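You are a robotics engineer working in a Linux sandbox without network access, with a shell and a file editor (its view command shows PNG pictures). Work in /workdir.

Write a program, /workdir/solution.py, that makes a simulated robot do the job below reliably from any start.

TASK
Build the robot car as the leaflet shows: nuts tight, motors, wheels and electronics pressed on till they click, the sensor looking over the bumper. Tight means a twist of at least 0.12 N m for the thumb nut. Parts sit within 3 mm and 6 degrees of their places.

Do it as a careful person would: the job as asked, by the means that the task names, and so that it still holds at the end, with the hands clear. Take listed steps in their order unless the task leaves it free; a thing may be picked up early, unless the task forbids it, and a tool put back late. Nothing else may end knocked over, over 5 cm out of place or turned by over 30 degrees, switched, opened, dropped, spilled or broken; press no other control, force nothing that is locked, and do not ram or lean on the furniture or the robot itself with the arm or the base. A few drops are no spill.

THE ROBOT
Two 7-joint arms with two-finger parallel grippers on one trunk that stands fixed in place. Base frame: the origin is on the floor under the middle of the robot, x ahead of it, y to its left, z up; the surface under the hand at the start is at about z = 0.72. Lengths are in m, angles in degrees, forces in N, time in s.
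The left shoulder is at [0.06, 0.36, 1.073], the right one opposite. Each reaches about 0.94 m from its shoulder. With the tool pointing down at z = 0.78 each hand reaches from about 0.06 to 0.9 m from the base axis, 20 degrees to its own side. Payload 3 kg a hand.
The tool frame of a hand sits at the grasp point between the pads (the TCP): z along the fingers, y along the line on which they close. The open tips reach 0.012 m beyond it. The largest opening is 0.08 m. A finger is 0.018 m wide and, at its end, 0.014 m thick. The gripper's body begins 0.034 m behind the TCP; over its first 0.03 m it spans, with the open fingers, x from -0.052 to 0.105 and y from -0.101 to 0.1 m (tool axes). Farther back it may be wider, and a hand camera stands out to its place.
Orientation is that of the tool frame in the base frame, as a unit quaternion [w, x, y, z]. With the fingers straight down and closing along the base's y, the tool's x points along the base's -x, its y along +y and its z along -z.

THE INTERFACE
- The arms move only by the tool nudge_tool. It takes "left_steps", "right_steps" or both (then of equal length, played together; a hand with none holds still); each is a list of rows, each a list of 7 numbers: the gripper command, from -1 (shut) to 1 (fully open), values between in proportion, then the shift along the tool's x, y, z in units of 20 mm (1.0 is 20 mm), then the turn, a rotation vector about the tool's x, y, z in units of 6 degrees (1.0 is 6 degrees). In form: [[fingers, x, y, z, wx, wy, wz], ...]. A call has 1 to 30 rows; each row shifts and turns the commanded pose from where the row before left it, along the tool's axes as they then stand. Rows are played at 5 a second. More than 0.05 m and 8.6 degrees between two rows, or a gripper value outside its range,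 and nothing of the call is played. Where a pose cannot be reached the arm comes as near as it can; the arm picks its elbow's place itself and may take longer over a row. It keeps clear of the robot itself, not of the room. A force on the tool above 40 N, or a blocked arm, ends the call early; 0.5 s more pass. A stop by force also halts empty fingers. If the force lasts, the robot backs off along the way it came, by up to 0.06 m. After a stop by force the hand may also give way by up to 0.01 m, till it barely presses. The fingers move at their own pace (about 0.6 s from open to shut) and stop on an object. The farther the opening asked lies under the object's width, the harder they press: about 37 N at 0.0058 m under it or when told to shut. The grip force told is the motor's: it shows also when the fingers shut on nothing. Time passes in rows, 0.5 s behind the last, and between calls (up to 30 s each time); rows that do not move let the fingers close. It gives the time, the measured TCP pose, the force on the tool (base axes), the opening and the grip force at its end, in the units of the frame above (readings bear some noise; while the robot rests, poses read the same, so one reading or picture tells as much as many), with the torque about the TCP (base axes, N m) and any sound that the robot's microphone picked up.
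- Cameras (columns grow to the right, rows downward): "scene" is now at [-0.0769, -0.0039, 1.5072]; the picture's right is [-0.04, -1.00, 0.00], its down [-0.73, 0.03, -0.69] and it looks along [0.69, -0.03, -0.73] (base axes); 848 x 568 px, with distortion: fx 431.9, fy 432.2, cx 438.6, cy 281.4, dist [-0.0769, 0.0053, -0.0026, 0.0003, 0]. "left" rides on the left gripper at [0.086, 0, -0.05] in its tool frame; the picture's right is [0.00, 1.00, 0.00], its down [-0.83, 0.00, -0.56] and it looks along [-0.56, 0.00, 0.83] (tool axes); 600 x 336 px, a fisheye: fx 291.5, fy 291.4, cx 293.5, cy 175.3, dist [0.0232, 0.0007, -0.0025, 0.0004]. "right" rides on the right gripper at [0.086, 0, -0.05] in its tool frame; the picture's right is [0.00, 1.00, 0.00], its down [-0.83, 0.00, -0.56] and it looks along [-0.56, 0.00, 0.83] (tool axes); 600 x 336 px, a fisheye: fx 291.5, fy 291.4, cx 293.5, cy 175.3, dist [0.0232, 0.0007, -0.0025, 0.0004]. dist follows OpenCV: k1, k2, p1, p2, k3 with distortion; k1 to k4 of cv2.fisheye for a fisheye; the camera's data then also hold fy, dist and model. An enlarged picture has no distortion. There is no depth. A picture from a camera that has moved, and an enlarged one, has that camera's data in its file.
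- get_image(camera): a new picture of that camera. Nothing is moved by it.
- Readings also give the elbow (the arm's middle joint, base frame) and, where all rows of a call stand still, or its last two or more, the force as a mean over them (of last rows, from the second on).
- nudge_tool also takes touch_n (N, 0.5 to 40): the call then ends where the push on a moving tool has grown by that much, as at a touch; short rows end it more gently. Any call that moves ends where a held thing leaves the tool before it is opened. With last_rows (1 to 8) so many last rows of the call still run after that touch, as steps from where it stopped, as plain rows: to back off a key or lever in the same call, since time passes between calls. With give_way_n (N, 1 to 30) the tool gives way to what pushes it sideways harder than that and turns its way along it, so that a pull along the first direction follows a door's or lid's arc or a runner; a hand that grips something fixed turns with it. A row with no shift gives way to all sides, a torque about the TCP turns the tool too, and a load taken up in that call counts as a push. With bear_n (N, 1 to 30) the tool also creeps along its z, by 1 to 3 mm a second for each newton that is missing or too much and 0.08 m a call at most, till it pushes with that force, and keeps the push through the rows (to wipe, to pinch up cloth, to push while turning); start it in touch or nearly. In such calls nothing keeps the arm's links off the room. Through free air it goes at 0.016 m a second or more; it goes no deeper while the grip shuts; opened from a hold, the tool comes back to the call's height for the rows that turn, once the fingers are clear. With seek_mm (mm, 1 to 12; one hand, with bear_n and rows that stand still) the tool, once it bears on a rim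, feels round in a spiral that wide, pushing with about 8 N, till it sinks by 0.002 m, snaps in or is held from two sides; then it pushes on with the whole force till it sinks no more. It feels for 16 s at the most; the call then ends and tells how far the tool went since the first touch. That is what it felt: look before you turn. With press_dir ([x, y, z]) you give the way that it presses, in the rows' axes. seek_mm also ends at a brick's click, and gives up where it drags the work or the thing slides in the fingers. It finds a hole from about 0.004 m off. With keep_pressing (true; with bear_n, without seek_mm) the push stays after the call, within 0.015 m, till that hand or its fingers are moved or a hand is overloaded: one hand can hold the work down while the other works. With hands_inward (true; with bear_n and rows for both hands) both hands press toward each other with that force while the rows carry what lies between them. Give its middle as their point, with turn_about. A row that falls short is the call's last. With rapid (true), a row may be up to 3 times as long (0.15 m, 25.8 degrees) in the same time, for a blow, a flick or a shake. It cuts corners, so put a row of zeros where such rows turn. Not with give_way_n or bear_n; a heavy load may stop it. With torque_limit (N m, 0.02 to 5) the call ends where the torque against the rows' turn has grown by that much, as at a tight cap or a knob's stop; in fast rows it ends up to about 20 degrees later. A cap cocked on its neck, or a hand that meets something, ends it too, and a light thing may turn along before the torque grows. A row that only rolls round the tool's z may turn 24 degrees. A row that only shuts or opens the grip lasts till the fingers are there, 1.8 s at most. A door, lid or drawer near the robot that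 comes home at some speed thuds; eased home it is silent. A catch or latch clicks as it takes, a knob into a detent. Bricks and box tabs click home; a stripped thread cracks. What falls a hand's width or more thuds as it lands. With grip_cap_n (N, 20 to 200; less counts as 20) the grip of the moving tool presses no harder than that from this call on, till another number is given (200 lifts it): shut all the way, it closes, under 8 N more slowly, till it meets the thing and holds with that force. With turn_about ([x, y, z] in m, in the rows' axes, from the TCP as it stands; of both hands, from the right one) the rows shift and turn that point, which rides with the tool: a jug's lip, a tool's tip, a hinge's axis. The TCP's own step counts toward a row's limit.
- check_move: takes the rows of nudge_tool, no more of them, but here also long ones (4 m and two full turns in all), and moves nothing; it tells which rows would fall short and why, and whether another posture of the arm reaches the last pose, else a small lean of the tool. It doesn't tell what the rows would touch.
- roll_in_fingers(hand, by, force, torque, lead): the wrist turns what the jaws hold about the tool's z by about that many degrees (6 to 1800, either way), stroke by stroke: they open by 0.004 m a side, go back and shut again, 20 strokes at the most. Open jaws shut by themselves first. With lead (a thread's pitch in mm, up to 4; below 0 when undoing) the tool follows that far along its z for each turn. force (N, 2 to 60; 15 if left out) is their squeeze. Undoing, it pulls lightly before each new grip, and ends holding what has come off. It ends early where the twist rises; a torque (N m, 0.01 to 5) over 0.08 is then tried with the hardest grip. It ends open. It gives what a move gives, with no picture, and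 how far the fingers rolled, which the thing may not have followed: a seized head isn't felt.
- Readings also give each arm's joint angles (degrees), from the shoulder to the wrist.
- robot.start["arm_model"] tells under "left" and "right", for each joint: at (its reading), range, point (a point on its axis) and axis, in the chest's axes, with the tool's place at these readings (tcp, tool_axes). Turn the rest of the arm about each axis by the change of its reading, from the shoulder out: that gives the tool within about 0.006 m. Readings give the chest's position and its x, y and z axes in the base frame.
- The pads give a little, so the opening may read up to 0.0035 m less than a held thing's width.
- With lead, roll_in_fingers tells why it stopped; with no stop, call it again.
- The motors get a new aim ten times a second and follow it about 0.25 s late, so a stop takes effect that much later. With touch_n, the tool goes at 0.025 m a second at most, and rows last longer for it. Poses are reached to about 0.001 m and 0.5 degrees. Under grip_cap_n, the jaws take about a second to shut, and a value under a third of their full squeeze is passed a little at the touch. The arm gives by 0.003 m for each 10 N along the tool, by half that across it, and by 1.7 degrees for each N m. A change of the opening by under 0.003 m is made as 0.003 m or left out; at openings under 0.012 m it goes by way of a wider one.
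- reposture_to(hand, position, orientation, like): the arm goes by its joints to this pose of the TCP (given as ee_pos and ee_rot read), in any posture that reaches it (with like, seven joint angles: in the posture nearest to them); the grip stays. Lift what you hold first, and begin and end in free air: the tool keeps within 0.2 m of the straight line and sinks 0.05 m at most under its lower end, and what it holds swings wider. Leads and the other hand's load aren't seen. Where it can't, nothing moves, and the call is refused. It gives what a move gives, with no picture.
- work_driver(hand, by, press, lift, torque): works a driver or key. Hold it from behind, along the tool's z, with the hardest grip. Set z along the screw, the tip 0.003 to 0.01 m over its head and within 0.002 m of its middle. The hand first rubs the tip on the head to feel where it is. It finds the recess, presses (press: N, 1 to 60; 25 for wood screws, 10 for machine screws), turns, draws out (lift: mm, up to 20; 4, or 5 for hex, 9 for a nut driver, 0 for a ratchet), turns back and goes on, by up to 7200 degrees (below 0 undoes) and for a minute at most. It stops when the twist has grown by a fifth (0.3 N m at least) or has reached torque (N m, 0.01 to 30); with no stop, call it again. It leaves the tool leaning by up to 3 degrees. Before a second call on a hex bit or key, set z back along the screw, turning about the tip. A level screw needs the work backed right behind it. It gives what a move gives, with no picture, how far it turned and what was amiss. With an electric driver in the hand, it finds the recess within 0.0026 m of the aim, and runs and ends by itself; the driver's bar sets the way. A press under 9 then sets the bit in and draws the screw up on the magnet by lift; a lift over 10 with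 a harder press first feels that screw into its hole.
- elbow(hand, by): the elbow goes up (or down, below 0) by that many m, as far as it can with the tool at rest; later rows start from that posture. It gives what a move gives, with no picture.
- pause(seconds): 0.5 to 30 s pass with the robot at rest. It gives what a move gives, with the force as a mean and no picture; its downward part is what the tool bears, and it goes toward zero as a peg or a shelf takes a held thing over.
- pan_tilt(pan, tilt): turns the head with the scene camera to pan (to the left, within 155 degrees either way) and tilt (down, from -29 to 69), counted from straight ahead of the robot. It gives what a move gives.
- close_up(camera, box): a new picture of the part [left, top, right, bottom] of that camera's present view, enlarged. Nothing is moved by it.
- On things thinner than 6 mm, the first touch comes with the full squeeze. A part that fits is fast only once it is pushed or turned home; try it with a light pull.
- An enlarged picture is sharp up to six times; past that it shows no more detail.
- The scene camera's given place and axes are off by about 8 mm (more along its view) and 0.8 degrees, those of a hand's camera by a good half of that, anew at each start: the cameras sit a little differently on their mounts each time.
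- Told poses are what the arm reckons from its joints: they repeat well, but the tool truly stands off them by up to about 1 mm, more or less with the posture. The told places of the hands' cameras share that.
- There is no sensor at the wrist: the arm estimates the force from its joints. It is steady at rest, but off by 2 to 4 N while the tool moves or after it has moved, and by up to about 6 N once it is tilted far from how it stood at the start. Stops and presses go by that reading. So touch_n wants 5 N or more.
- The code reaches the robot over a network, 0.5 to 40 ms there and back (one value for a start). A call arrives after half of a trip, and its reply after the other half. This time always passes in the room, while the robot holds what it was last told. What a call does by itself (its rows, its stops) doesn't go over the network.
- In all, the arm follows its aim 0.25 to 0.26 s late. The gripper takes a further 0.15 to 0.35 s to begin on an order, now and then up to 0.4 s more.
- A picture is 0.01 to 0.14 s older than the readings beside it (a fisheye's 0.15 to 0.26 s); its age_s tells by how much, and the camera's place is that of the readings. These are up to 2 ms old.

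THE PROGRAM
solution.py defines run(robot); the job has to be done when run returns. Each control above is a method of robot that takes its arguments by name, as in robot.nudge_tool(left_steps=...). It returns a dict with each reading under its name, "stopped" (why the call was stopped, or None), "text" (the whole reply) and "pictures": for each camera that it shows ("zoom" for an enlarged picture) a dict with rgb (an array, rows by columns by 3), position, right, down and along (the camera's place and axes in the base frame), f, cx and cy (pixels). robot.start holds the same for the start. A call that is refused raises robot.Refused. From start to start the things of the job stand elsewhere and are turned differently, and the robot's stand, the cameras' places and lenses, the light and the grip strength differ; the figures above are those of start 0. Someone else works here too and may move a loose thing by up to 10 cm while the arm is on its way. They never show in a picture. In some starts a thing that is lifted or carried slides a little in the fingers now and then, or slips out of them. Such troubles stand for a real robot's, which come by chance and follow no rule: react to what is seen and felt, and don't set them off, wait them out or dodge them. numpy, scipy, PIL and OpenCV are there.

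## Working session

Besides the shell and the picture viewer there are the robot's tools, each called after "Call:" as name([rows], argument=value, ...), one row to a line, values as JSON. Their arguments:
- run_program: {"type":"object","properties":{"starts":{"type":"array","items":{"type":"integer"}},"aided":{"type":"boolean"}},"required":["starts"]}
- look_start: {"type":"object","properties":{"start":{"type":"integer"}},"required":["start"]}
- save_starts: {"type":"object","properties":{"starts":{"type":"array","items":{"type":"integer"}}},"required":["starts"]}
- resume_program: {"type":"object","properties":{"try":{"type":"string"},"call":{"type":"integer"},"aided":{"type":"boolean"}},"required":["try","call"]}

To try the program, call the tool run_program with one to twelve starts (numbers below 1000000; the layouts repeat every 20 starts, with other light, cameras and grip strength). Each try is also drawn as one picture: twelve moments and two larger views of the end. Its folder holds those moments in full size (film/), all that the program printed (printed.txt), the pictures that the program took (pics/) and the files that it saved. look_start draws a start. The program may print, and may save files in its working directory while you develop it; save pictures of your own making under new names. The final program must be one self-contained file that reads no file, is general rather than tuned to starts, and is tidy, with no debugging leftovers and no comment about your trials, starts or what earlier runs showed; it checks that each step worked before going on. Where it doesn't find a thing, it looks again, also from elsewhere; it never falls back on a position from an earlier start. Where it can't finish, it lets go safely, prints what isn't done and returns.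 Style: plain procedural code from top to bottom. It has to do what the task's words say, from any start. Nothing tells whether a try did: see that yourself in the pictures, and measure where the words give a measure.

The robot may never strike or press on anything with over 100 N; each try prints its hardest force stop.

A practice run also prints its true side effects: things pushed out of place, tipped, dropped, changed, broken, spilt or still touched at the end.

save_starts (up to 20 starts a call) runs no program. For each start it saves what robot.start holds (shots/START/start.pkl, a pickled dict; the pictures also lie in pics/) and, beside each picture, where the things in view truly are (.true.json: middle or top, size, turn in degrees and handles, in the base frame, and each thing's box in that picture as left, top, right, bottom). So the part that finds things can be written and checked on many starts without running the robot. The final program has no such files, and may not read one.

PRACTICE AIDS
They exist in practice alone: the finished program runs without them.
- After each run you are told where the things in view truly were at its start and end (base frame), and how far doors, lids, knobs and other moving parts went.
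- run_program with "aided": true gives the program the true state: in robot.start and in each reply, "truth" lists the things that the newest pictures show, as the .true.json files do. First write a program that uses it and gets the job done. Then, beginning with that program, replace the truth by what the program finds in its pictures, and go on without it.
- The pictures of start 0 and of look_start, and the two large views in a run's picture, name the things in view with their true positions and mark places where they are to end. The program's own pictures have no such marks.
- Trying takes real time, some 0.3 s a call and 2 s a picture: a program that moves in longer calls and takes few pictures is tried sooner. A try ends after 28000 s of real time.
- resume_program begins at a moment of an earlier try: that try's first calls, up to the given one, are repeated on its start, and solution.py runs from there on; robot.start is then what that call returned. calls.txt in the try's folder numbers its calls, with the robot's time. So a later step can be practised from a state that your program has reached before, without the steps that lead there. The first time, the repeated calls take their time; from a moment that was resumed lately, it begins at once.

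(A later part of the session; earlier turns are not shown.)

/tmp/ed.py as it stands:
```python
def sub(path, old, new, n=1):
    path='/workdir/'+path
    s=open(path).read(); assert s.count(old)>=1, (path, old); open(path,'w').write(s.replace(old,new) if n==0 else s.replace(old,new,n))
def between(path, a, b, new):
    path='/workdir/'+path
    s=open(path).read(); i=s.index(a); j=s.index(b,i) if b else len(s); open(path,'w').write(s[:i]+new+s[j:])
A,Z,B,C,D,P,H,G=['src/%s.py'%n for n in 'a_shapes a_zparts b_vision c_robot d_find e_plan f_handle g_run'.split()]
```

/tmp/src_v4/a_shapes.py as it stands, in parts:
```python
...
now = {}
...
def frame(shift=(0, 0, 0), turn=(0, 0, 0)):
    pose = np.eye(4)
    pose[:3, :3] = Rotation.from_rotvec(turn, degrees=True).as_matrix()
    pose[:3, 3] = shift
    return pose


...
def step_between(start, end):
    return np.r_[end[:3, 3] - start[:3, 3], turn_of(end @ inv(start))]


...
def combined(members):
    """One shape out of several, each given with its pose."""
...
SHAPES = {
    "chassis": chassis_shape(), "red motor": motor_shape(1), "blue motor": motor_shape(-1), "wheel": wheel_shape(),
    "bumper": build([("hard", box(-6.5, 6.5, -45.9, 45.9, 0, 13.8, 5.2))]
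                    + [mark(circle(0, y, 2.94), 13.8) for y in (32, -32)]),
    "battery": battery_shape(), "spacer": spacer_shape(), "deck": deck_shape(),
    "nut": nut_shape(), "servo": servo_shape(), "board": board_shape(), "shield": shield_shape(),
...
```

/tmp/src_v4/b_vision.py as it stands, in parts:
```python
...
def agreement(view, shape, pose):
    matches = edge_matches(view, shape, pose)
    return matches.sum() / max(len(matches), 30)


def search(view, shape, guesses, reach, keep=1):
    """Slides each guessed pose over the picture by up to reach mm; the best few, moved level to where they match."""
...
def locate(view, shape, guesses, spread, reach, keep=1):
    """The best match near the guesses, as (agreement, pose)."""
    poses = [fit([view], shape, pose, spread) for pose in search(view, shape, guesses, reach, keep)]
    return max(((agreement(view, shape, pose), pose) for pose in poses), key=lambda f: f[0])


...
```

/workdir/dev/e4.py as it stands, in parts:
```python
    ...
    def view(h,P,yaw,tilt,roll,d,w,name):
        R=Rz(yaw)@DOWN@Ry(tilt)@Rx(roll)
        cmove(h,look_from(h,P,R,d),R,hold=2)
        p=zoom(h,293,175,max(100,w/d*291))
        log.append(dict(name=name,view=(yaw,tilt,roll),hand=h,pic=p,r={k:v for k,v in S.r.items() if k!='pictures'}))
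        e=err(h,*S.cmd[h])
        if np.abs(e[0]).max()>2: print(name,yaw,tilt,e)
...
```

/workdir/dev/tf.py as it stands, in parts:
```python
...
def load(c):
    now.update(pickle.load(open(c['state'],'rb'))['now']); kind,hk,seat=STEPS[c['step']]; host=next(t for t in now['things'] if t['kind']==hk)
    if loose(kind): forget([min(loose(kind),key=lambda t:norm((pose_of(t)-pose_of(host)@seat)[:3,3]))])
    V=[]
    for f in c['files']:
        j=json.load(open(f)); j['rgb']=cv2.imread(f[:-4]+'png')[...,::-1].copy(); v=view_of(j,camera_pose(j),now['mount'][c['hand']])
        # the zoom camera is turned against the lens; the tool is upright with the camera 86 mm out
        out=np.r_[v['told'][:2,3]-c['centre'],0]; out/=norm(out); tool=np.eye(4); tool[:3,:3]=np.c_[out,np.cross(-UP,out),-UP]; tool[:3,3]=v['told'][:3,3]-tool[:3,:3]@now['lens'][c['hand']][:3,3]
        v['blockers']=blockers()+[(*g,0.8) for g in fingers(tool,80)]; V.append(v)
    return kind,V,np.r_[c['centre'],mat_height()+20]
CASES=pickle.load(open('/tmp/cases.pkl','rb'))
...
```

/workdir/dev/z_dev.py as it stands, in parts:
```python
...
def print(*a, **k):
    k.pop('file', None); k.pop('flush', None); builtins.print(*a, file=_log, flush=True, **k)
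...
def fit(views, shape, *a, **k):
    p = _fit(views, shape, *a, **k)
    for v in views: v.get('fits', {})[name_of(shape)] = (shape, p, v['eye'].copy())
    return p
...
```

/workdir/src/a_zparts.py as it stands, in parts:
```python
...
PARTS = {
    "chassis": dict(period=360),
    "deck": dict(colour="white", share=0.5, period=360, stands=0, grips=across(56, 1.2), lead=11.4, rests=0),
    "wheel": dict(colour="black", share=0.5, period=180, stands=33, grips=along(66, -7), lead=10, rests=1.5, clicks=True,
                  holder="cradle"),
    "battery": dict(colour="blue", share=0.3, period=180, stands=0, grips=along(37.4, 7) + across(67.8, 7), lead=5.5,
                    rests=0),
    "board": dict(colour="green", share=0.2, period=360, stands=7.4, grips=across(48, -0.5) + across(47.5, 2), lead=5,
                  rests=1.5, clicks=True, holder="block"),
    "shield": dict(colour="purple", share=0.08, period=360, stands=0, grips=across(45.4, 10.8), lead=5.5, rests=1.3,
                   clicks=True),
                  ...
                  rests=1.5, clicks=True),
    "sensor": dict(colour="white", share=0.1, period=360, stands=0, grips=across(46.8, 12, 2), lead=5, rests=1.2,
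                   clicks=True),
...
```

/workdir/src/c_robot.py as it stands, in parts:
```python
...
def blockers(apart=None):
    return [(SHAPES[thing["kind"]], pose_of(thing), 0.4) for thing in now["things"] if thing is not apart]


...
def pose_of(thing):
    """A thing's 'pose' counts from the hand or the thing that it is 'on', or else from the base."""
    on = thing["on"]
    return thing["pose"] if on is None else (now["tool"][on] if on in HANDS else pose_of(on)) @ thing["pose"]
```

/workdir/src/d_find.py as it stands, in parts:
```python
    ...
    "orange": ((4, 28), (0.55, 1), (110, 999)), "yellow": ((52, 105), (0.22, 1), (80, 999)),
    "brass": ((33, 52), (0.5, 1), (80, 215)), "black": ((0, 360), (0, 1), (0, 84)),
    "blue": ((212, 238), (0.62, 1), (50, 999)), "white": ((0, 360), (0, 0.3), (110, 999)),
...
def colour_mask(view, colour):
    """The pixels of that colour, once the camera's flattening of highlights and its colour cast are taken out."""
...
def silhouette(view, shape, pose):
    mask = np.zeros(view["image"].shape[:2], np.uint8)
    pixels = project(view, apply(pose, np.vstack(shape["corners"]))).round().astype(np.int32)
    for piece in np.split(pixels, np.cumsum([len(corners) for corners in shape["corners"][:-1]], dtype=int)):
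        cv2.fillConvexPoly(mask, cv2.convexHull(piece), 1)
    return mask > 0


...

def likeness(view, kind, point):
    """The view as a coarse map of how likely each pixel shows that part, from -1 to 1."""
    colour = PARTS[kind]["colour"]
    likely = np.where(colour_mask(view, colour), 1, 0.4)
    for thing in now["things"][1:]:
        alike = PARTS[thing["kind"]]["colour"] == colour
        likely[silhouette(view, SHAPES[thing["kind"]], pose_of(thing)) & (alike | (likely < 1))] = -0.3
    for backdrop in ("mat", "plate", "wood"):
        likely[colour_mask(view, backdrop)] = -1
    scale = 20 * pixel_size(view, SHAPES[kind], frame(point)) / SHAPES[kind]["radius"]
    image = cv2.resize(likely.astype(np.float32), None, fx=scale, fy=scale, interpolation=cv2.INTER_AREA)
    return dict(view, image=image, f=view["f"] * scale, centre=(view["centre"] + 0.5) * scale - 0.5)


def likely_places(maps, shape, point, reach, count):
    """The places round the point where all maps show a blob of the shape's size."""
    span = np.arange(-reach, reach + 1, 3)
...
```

```bash
cd /workdir; head -8 runs/038_start78/log.txt | cut -c1-150; cat > /tmp/t.py <<'E'
exec(open('/workdir/dev/tf.py').read().split("if __name__")[0])
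for c in CASES:
    if not re.search('038.78.0(379|387|393|590)|037.77.0333|038.73.0(605|250)',c['name']): continue
    kind,V,point=load(c); car=now['things'][0]['pose']; sh=combined([(SHAPES[t['kind']],inv(car)@pose_of(t)) for t in now['things'] if t['fast']])
    for v in V:
        v['blockers']=v['blockers'][-2:]; m,p=locate(v,sh,[car],(20,20,.1,.1,.1,.1),15); print(c['name'],c['hand'],round(m,2),step_between(car,p)[:2],end=' | ')
    print()
E
python /tmp/t.py; sed -n 376,384p runs/038_start78/calls.txt | tr '\n' ';'
```

```text
   #35 nudge {'touch_n': 6} [564.2  -8.7  12.6] F[0.  1.4 1.1] M[-0.07, -0.03, -0.1] w19.8 g0.0 stopped in row 23: touch
  feel right 768.50 seen 781.91
  car [581.31  -9.62 768.5    0.     0.     0.08] mat [-24.29   0.26 -28.     0.     0.    -0.03] 
  left mount [ 0.12  2.54 13.69  0.01 -0.24  0.13] 
  right mount [-1.3  -3.28  2.65 -0.14  0.21 -0.35] 
  scene mount [-1.68  0.76 10.11 -0.18  0.39  0.32]
  parts deck [ -86 -268    0]; wheel [  80 -268 -179]; wheel [ 80 268  -1]; battery [ -9 255   0]; board [ -29 -170    0]; shield [-129 -170    0]; bu
== state 0 at call 41 t=93.6
037.77.0333 left 0.05 [22.13 27.38] | 037.77.0333 left 0.0 [-16.3   21.05] | 037.77.0333 left 0.0 [ -2.22 -13.3 ] | 
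038.73.0250 left 0.73 [-0.85  1.32] | 038.73.0250 left 0.65 [-0.68  0.66] | 038.73.0250 left 0.67 [-0.37  0.36] | 
038.73.0605 right 0.29 [-0.08 -1.5 ] | 038.73.0605 right 0.42 [-0.53 -0.07] | 038.73.0605 right 0.47 [-0.53  0.06] | 
038.78.0379 left 0.63 [ 0.1 -1.8] | 038.78.0379 left 0.64 [ 2.13 -1.96] | 038.78.0379 left 0.53 [ 1.91 -0.29] | 
038.78.0387 right 0.0 [-33.03 -14.65] | 038.78.0387 right 0.0 [ -5.3  -38.42] | 038.78.0387 right 0.0 [10.83 -4.02] | 
038.78.0393 right 0.0 [-35.35 -15.22] | 038.78.0393 right 0.0 [ -7.58 -39.96] | 038.78.0393 right 0.0 [12.05 -8.97] | 
038.78.0590 right 0.55 [-10.29  -1.82] | 038.78.0590 right 0.69 [ 1.34 -0.82] | 038.78.0590 right 0.73 [ 1.31 -0.21] | 
376 796.8 s close_up;377 796.8 s close_up;378 805.6 s nudge_tool;379 805.7 s close_up;380 809.6 s nudge_tool;381 809.6 s close_up;382 813.5 s nudge_tool;383 813.6 s close_up;384 833.1 s nudge_tool;
```

```bash
cd /workdir; python - <<'E'
exec(open('/tmp/ed.py').read())
sub('dev/tf.py',"        v['blockers']=blockers()+","""        car=now['things'][0]['pose']; sh=combined([(SHAPES[t['kind']],inv(car)@pose_of(t)) for t in now['things'] if t['fast']]); p=fit([v],sh,car,(2,2,.01,.01,.01,.01))
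        if agreement(v,sh,p)>.3: v['eye']=frame(-step_between(car,p)[:3])@v['eye']
        v['blockers']=blockers()+""")
between(D,'def likeness(','    scale = 20 *','''def likeness(view, kind, point):
    """The view as a coarse map of how likely each pixel shows that part, from -1 to 1. What has the colour of a known
    thing, where that thing is, does not count."""
    likely = np.full(view["rgb"].shape[:2], 0.4)
    for shape, pose, _ in view["blockers"][1:]:
        likely[silhouette(view, shape, pose)] = -0.3
    for backdrop in ("mat", "plate", "wood"):
        likely[colour_mask(view, backdrop)] = -1
    mask = np.any([colour_mask(view, colour) for colour in colours_of(kind)], axis=0)
    for thing in now["things"][1:]:
        inside = cv2.dilate(np.uint8(silhouette(view, SHAPES[thing["kind"]], pose_of(thing))), np.ones((7, 7))) > 0
        mask &= ~(inside & np.any([colour_mask(view, colour) for colour in colours_of(thing["kind"])], axis=0))
    for finger in view["blockers"][-2:]:
        mask[silhouette(view, *finger[:2])] = False
    cv2.drawContours(likely, cv2.findContours(np.uint8(mask), cv2.RETR_EXTERNAL, cv2.CHAIN_APPROX_SIMPLE)[0], -1, 1, -1)
''')
sub(D,'def likeness(','''def colours_of(kind):
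    return [PARTS[kind][key] for key in ("colour", "band", "also") if key in PARTS[kind]]


def likeness(''')
sub(D,'(0.5, 1), (80, 215))','(0.5, 1), (80, 999))')
sub(Z,'colour="purple", share','colour="purple", also="black", share')
sub(Z,'colour="green", share','colour="green", also="black", share')
sub(Z,'"wheel": dict(colour="black",','"wheel": dict(colour="black", also="yellow",')
sub(Z,'"sensor": dict(colour="white",','"sensor": dict(colour="white", also="blue",')
E
(python dev/tf.py '038.78.0532|038.78.0681|037.73.0062' > /tmp/f1.txt & python dev/tf.py '038.78.0379|038.73.0498|038.73.0605' 1; wait; cat /tmp/f1.txt)
```

```text
038.73.0498 servo near [-40.  45.] NONE 46s
038.73.0605 shield near [33.  2.] NONE 60s
038.78.0379 nut near [-65.  17.] NONE 16s
037.73.0062 red motor near [48. 61.] at [ 48.  66. -17.] up [-0.  -0.2  1. ] [0.43, 0.45, 0.37] 47s
038.78.0532 servo near [ 12. 131.] at [ 12. 129. -12.] up [0. 0. 1.] [0.45, 0.48, 0.24] 44s
038.78.0681 sensor near [-64.  98.] at [-64. 100. -13.] up [0. 0. 1.] [0.52, 0.52, 0.6] 20s
```

View /tmp/s.png

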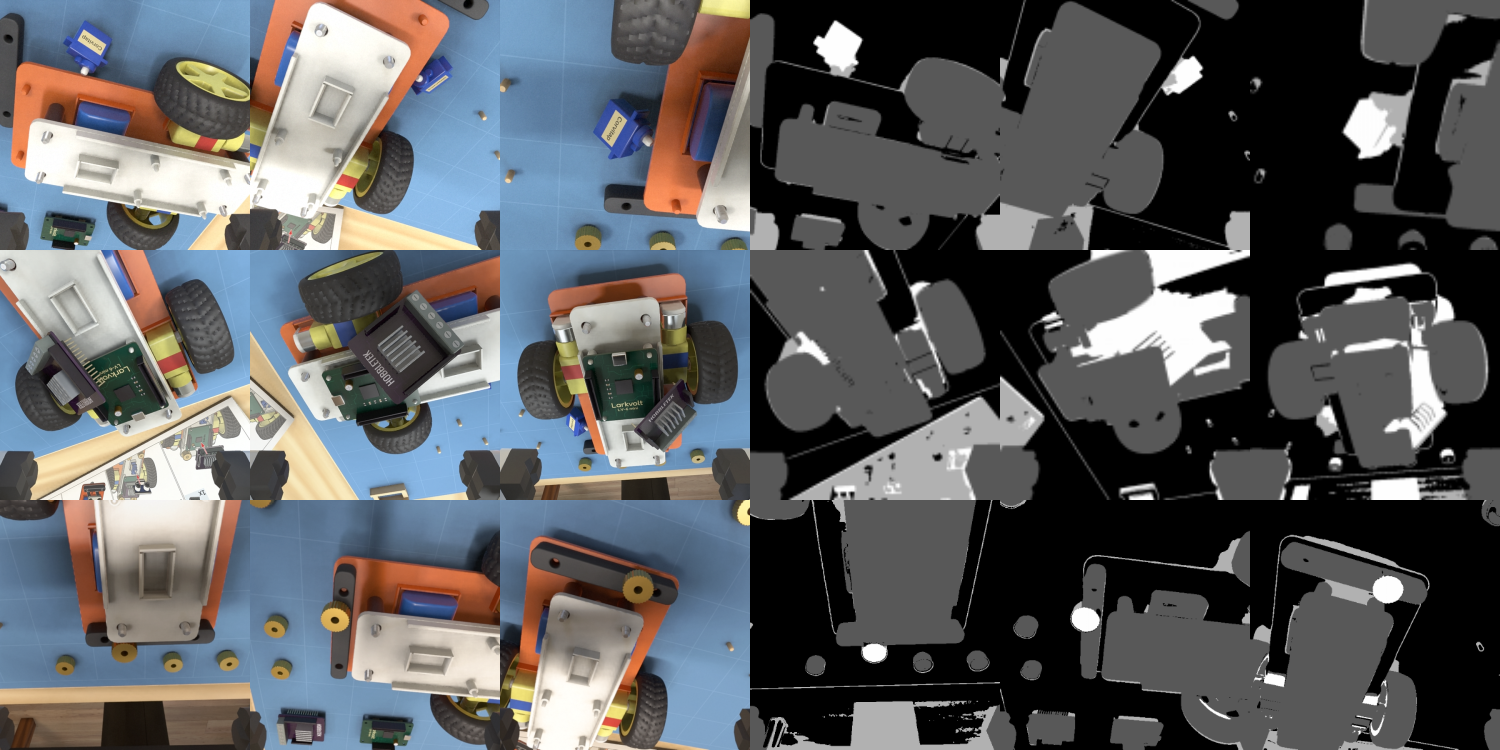

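```bash
cd /workdir; ls; wc -l src/*.py; diff -rq src /tmp/src_v4; cat dev/mk.sh; cat dev/z_dev.py
```

```text
dev
pics
runs
shots
solution.py
src
start0
  303 src/a_shapes.py
   61 src/a_zparts.py
  203 src/b_vision.py
  223 src/c_robot.py
  405 src/d_find.py
  224 src/e_plan.py
  202 src/f_handle.py
   74 src/g_run.py
 1695 total
Files src/a_zparts.py and /tmp/src_v4/a_zparts.py differ
Files src/c_robot.py and /tmp/src_v4/c_robot.py differ
Files src/d_find.py and /tmp/src_v4/d_find.py differ
Files src/e_plan.py and /tmp/src_v4/e_plan.py differ
Files src/f_handle.py and /tmp/src_v4/f_handle.py differ
Files src/g_run.py and /tmp/src_v4/g_run.py differ
#!/bin/bash
# usage: mk.sh 'python statements appended'
cd /workdir; cat src/[a-y]_*.py dev/z_dev.py > solution.py; echo "$1" >> solution.py; python -c "exec(open('solution.py').read())"


# ======================================================== development hooks (not in the final program)
import os, pickle, time, traceback
np.set_printoptions(precision=2, suppress=True, linewidth=220)
DEV = dict(t=0, calls=0, views=[], step='cal', n=0)
def CAR(): return now['mat'] @ frame((24.5, 0, 28))
def v6(M): return np.r_[M[:3, 3], turn_of(M)]
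def name_of(shape): return next((k for k, s in SHAPES.items() if s is shape), 'pads')
def short(t):
    for a, b in (("the force on the tool changed by as much as was asked; the commanded pose now lies on the row's line, as far along as the tool got", 'touch'), (' (right hand)', ''), (' (left hand)', '')): t = t.replace(a, b)
    return t
import builtins
_log = open('log.txt', 'w') if os.path.basename(os.getcwd()) != 'workdir' else None
def print(*a, **k):
    k.pop('file', None); k.pop('flush', None); builtins.print(*a, file=_log, flush=True, **k)
def call(control, **a):
    r = remember(getattr(now['robot'], control)(**a)); DEV['calls'] += 1; DEV['t'] = r.get('t', DEV.get('t')); DEV['truth'] = r.get('truth') or DEV.get('truth')
    opts = {k: v for k, v in a.items() if not k.endswith('_steps') and k not in ('press_dir', 'camera', 'box', 'hand')}
    extra = [l for l in r['text'].split('\n') if not l.startswith(("stops so far", 't:', 'left_', 'right_', 'chest', 'head pan', 'left joints', 'right joints')) and l.strip()] if control not in ('close_up', 'get_image', 'check_move') else []
    h = a.get('hand') or next((k[:-6] for k in a if k.endswith('_steps')), None)
    if h and control != 'check_move' and (extra or r['stopped'] or (opts and VERBOSE) or VERBOSE > 1):
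        held = next((t for t in now['things'] if t['on'] == h), None) if 'things' in now else None
        rel = step_between(DEV['goal'], pose_of(held)) if held is not None and 'goal' in DEV else v6(inv(CAR()) @ now['tool'][h])[:3]
        print(f"   #{DEV['calls']} {control[:5]} {opts} {rel} F{np.round(r.get(h + '_mean force', r[h + '_ft_force']), 1)} M{r[h + '_moment']} w{now['width'][h]:.1f} g{r[h + '_grasp_force']}", short(' | '.join(extra))[:CUT], flush=True)
    return r
_snap = snap
def snap(camera, points, margin=8):
    v = _snap(camera, points, margin); v['tag'] = f"{DEV['calls']:04d}_{camera[0]}"; v['camera'] = camera; v['fits'] = {}
    if camera in HANDS: v['tool'] = now['tool'][camera].copy(); v['width'] = now['width'][camera]
    DEV['views'].append(v); return v
_fit = fit
def fit(views, shape, *a, **k):
    p = _fit(views, shape, *a, **k)
    for v in views: v.get('fits', {})[name_of(shape)] = (shape, p, v['eye'].copy())
    return p
def flush():
    os.makedirs('ov', exist_ok=True); keep = []
    for v in DEV['views']:
        im = (255 * (v['rgb'] / 255.) ** (1 / 1.2)).astype(np.uint8)
        items = [(s, p) for s, p, e in v['fits'].values()]
        if v['camera'] == 'scene' and len(items) > 1: items = [(SHAPES[t['kind']], pose_of(t)) for t in now['things']]; v['blockers'] = []
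        for s, p in items:
            for x, y in visible_edges(v, s, p, 5)[1]: cv2.circle(im, (int(x * 8), int(y * 8)), 6, (0, 255, 0), -1, cv2.LINE_AA, 3)
        cv2.imwrite(f"ov/{v['tag']}_{DEV['step']}.jpg", im[..., ::-1], [1, 92])
        keep.append({**{k: v.get(k) for k in ('tag', 'camera', 'told', 'eye', 'f', 'centre', 'rgb', 'tool', 'width')}, 'fits': {k: f[1] for k, f in v['fits'].items()}, 'blockers': [(name_of(s), p, g) for s, p, g in v['blockers']]})
    if KEEP and keep: pickle.dump(keep, open(f"ov/views_{DEV['step']}_{keep[0]['tag'][:4]}.pkl", 'wb'))
    DEV['views'] = []
def checkpoint(tag):
    flush(); pickle.dump(dict(now={k: v for k, v in now.items() if k != 'robot'}, calls=DEV['calls']), open(f'state_{tag}.pkl', 'wb'))
    print(f"== state {tag} at call {DEV['calls']} t={DEV.get('t')}", flush=True)
def traced(name, after):
    f = globals()[name]
    def g(*a, **k):
        r = f(*a, **k); after(r, *a, **k); return r
    globals()[name] = g
def agr(n, kind, pose):
    for v in DEV['views'][-n:]: v['fits'][kind] = (SHAPES[kind], pose, None)
    return [round(float(agreement(v, SHAPES[kind], pose)), 2) for v in DEV['views'][-n:]]
def lw(g): return f"facing {np.degrees(np.arctan2(-g[0, 1], g[1, 1])):.0f} tilt {180 - lean_of(g):.0f} at {g[:3, 3].round()}"
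traced('take', lambda r, h, t, g, w: print('  took', t['kind'], h, lw(g), 'stretch %.0f' % stretch(h, now['tool'][h])))
_measure = measure
def measure(hand, thing, *a, **k):
    before = pose_of(thing); n = len(DEV['views'])
    try: r = _measure(hand, thing, *a, **k)
    except Trouble: print('  measure FAILED', thing['kind'], [round(float(agreement(v, *list(v['fits'].values())[-1][:2])), 2) for v in DEV['views'][n:] if v['fits']]); raise
    print('  measure', thing['kind'], step_between(before, r), agr(2, thing['kind'], r)); return r
_measure_held = measure_held
def measure_held(hand, thing, *a, **k):
    before = thing['pose']; r = _measure_held(hand, thing, *a, **k); DEV['views'][-1]['held'] = True
    print('  held', thing['kind'], step_between(before, thing['pose']), agr(1, thing['kind'], thing['pose']), 'w%.1f' % now['width'][hand], '' if r else 'NOT SEEN'); return r
def truth_near(point, r=45):
    T = DEV.get('truth') or []
    return [(t['name'], (np.array(t['centre']) * 1000 - point).round().tolist(), t.get('tilt')) for t in T if 'centre' in t and norm(np.array(t['centre']) * 1000 - point) < r]
_find_lying = find_lying
def find_lying(views, kind, point, reach):
    t0 = time.time(); p = _find_lying(views, kind, point, reach)
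    if p is None: print('  lying', kind, 'NONE at', apply(inv(CAR()), point).round(), truth_near(point, 70), '%.0fs' % (time.time() - t0))
    else:
        m = apply(p, SHAPES[kind]['middle']); print('  lying', kind, 'at', apply(inv(CAR()), m).round(), 'up', p[2, :3], 'lean %.0f' % lean_of(p), agr(3, kind, p), truth_near(m, 15), '%.0fs' % (time.time() - t0))
    return p
traced('plan_relay', lambda r, t, g: print('  relay', t['kind'], r[0], 'lean %.0f>%.0f' % (lean_of(t['pose']), lean_of(upright(t['kind'], r[3]))), 'tool %.0f>%.0f' % (180 - lean_of(t['pose'] @ r[1]), 180 - lean_of(r[3] @ r[1])), 'w', r[2], 'to', v6(inv(CAR()) @ r[3])[:3].round()))
traced('way_out', lambda r, t: r is not None and print('  way out', r))
traced('feel_plate', lambda r, h, car: print('  feel', h, '%.2f' % r, 'seen %.2f' % car[2, 3]))
_carry = carry
def carry(hand, thing, goal):
    DEV['slip'] = SLIPS.pop(DEV['step'], None) if 'goal' in DEV else None
    try: return _carry(hand, thing, goal)
    finally: DEV['slip'] = None
_play = play
def play(hand, rows, **options):
    if DEV.get('slip') is not None:
        k = int(DEV.pop('slip') * (len(rows) - 3)); w = held_by(hand)['width']
        rows = rows[:k] + [[row(min(w + 6, 80))[0]] + r[1:] for r in rows[k:k + 3]] + [row(min(w + 6, 80))] + [row(0)] * 4
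        print('  FORCED SLIP')
    return _play(hand, rows, **options)
SLIPS = {}
_insert = insert
def insert(hand, thing, seat, *a, **k):
    DEV['goal'] = seat
    try: return _insert(hand, thing, seat, *a, **k)
    finally: DEV.pop('goal')
traced('calibrate', lambda r: print('  car', v6(now['things'][0]['pose']), 'mat', v6(inv(now['things'][0]['pose']) @ now['mat']), *[f"\n  {c} mount {v6(now['mount'][c])}" for c in now['mount']]))
traced('find_parts', lambda r: print('  parts', '; '.join(f"{t['kind']} {v6(inv(CAR()) @ pose_of(t))[[0, 1, 5]].round().astype(int)}" for t in now['things'] if not t['fast'])))
def restore(robot, path):
    S = pickle.load(open(path, 'rb')); now.update(joints={}, parked={}); now.update(S['now'], robot=robot); DEV['calls'] = S['calls']; remember(robot.start)
def run(robot):
    try:
        if RESUME: restore(robot, RESUME)
        else:
            begin(robot); survey()
        for k in range(FIRST, LAST):
            if k in SKIP: continue
            checkpoint(k); DEV['step'] = k
            try: do_step(*STEPS[k])
            except Defeat as e:
                if not GO_ON: raise
                print('DEFEAT', k, e); builtins.print('DEFEAT', k, e); clear_hands(); SKIP.update({0: (2,), 1: (3,), 15: (18,), 16: (17,), 10: range(11, 19)}.get(k, ()))
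        checkpoint(LAST)
        if LAST == 19: clear_hands()
        if EXTRA: EXTRA()
    except Exception as e: print(traceback.format_exc()[-900:]); builtins.print('EXCEPTION at step', DEV['step'], e)
    flush()
SKIP, GO_ON = set(), True
RESUME, FIRST, LAST, VERBOSE, KEEP, EXTRA, CUT = None, 0, 19, 1, True, None, 400
```

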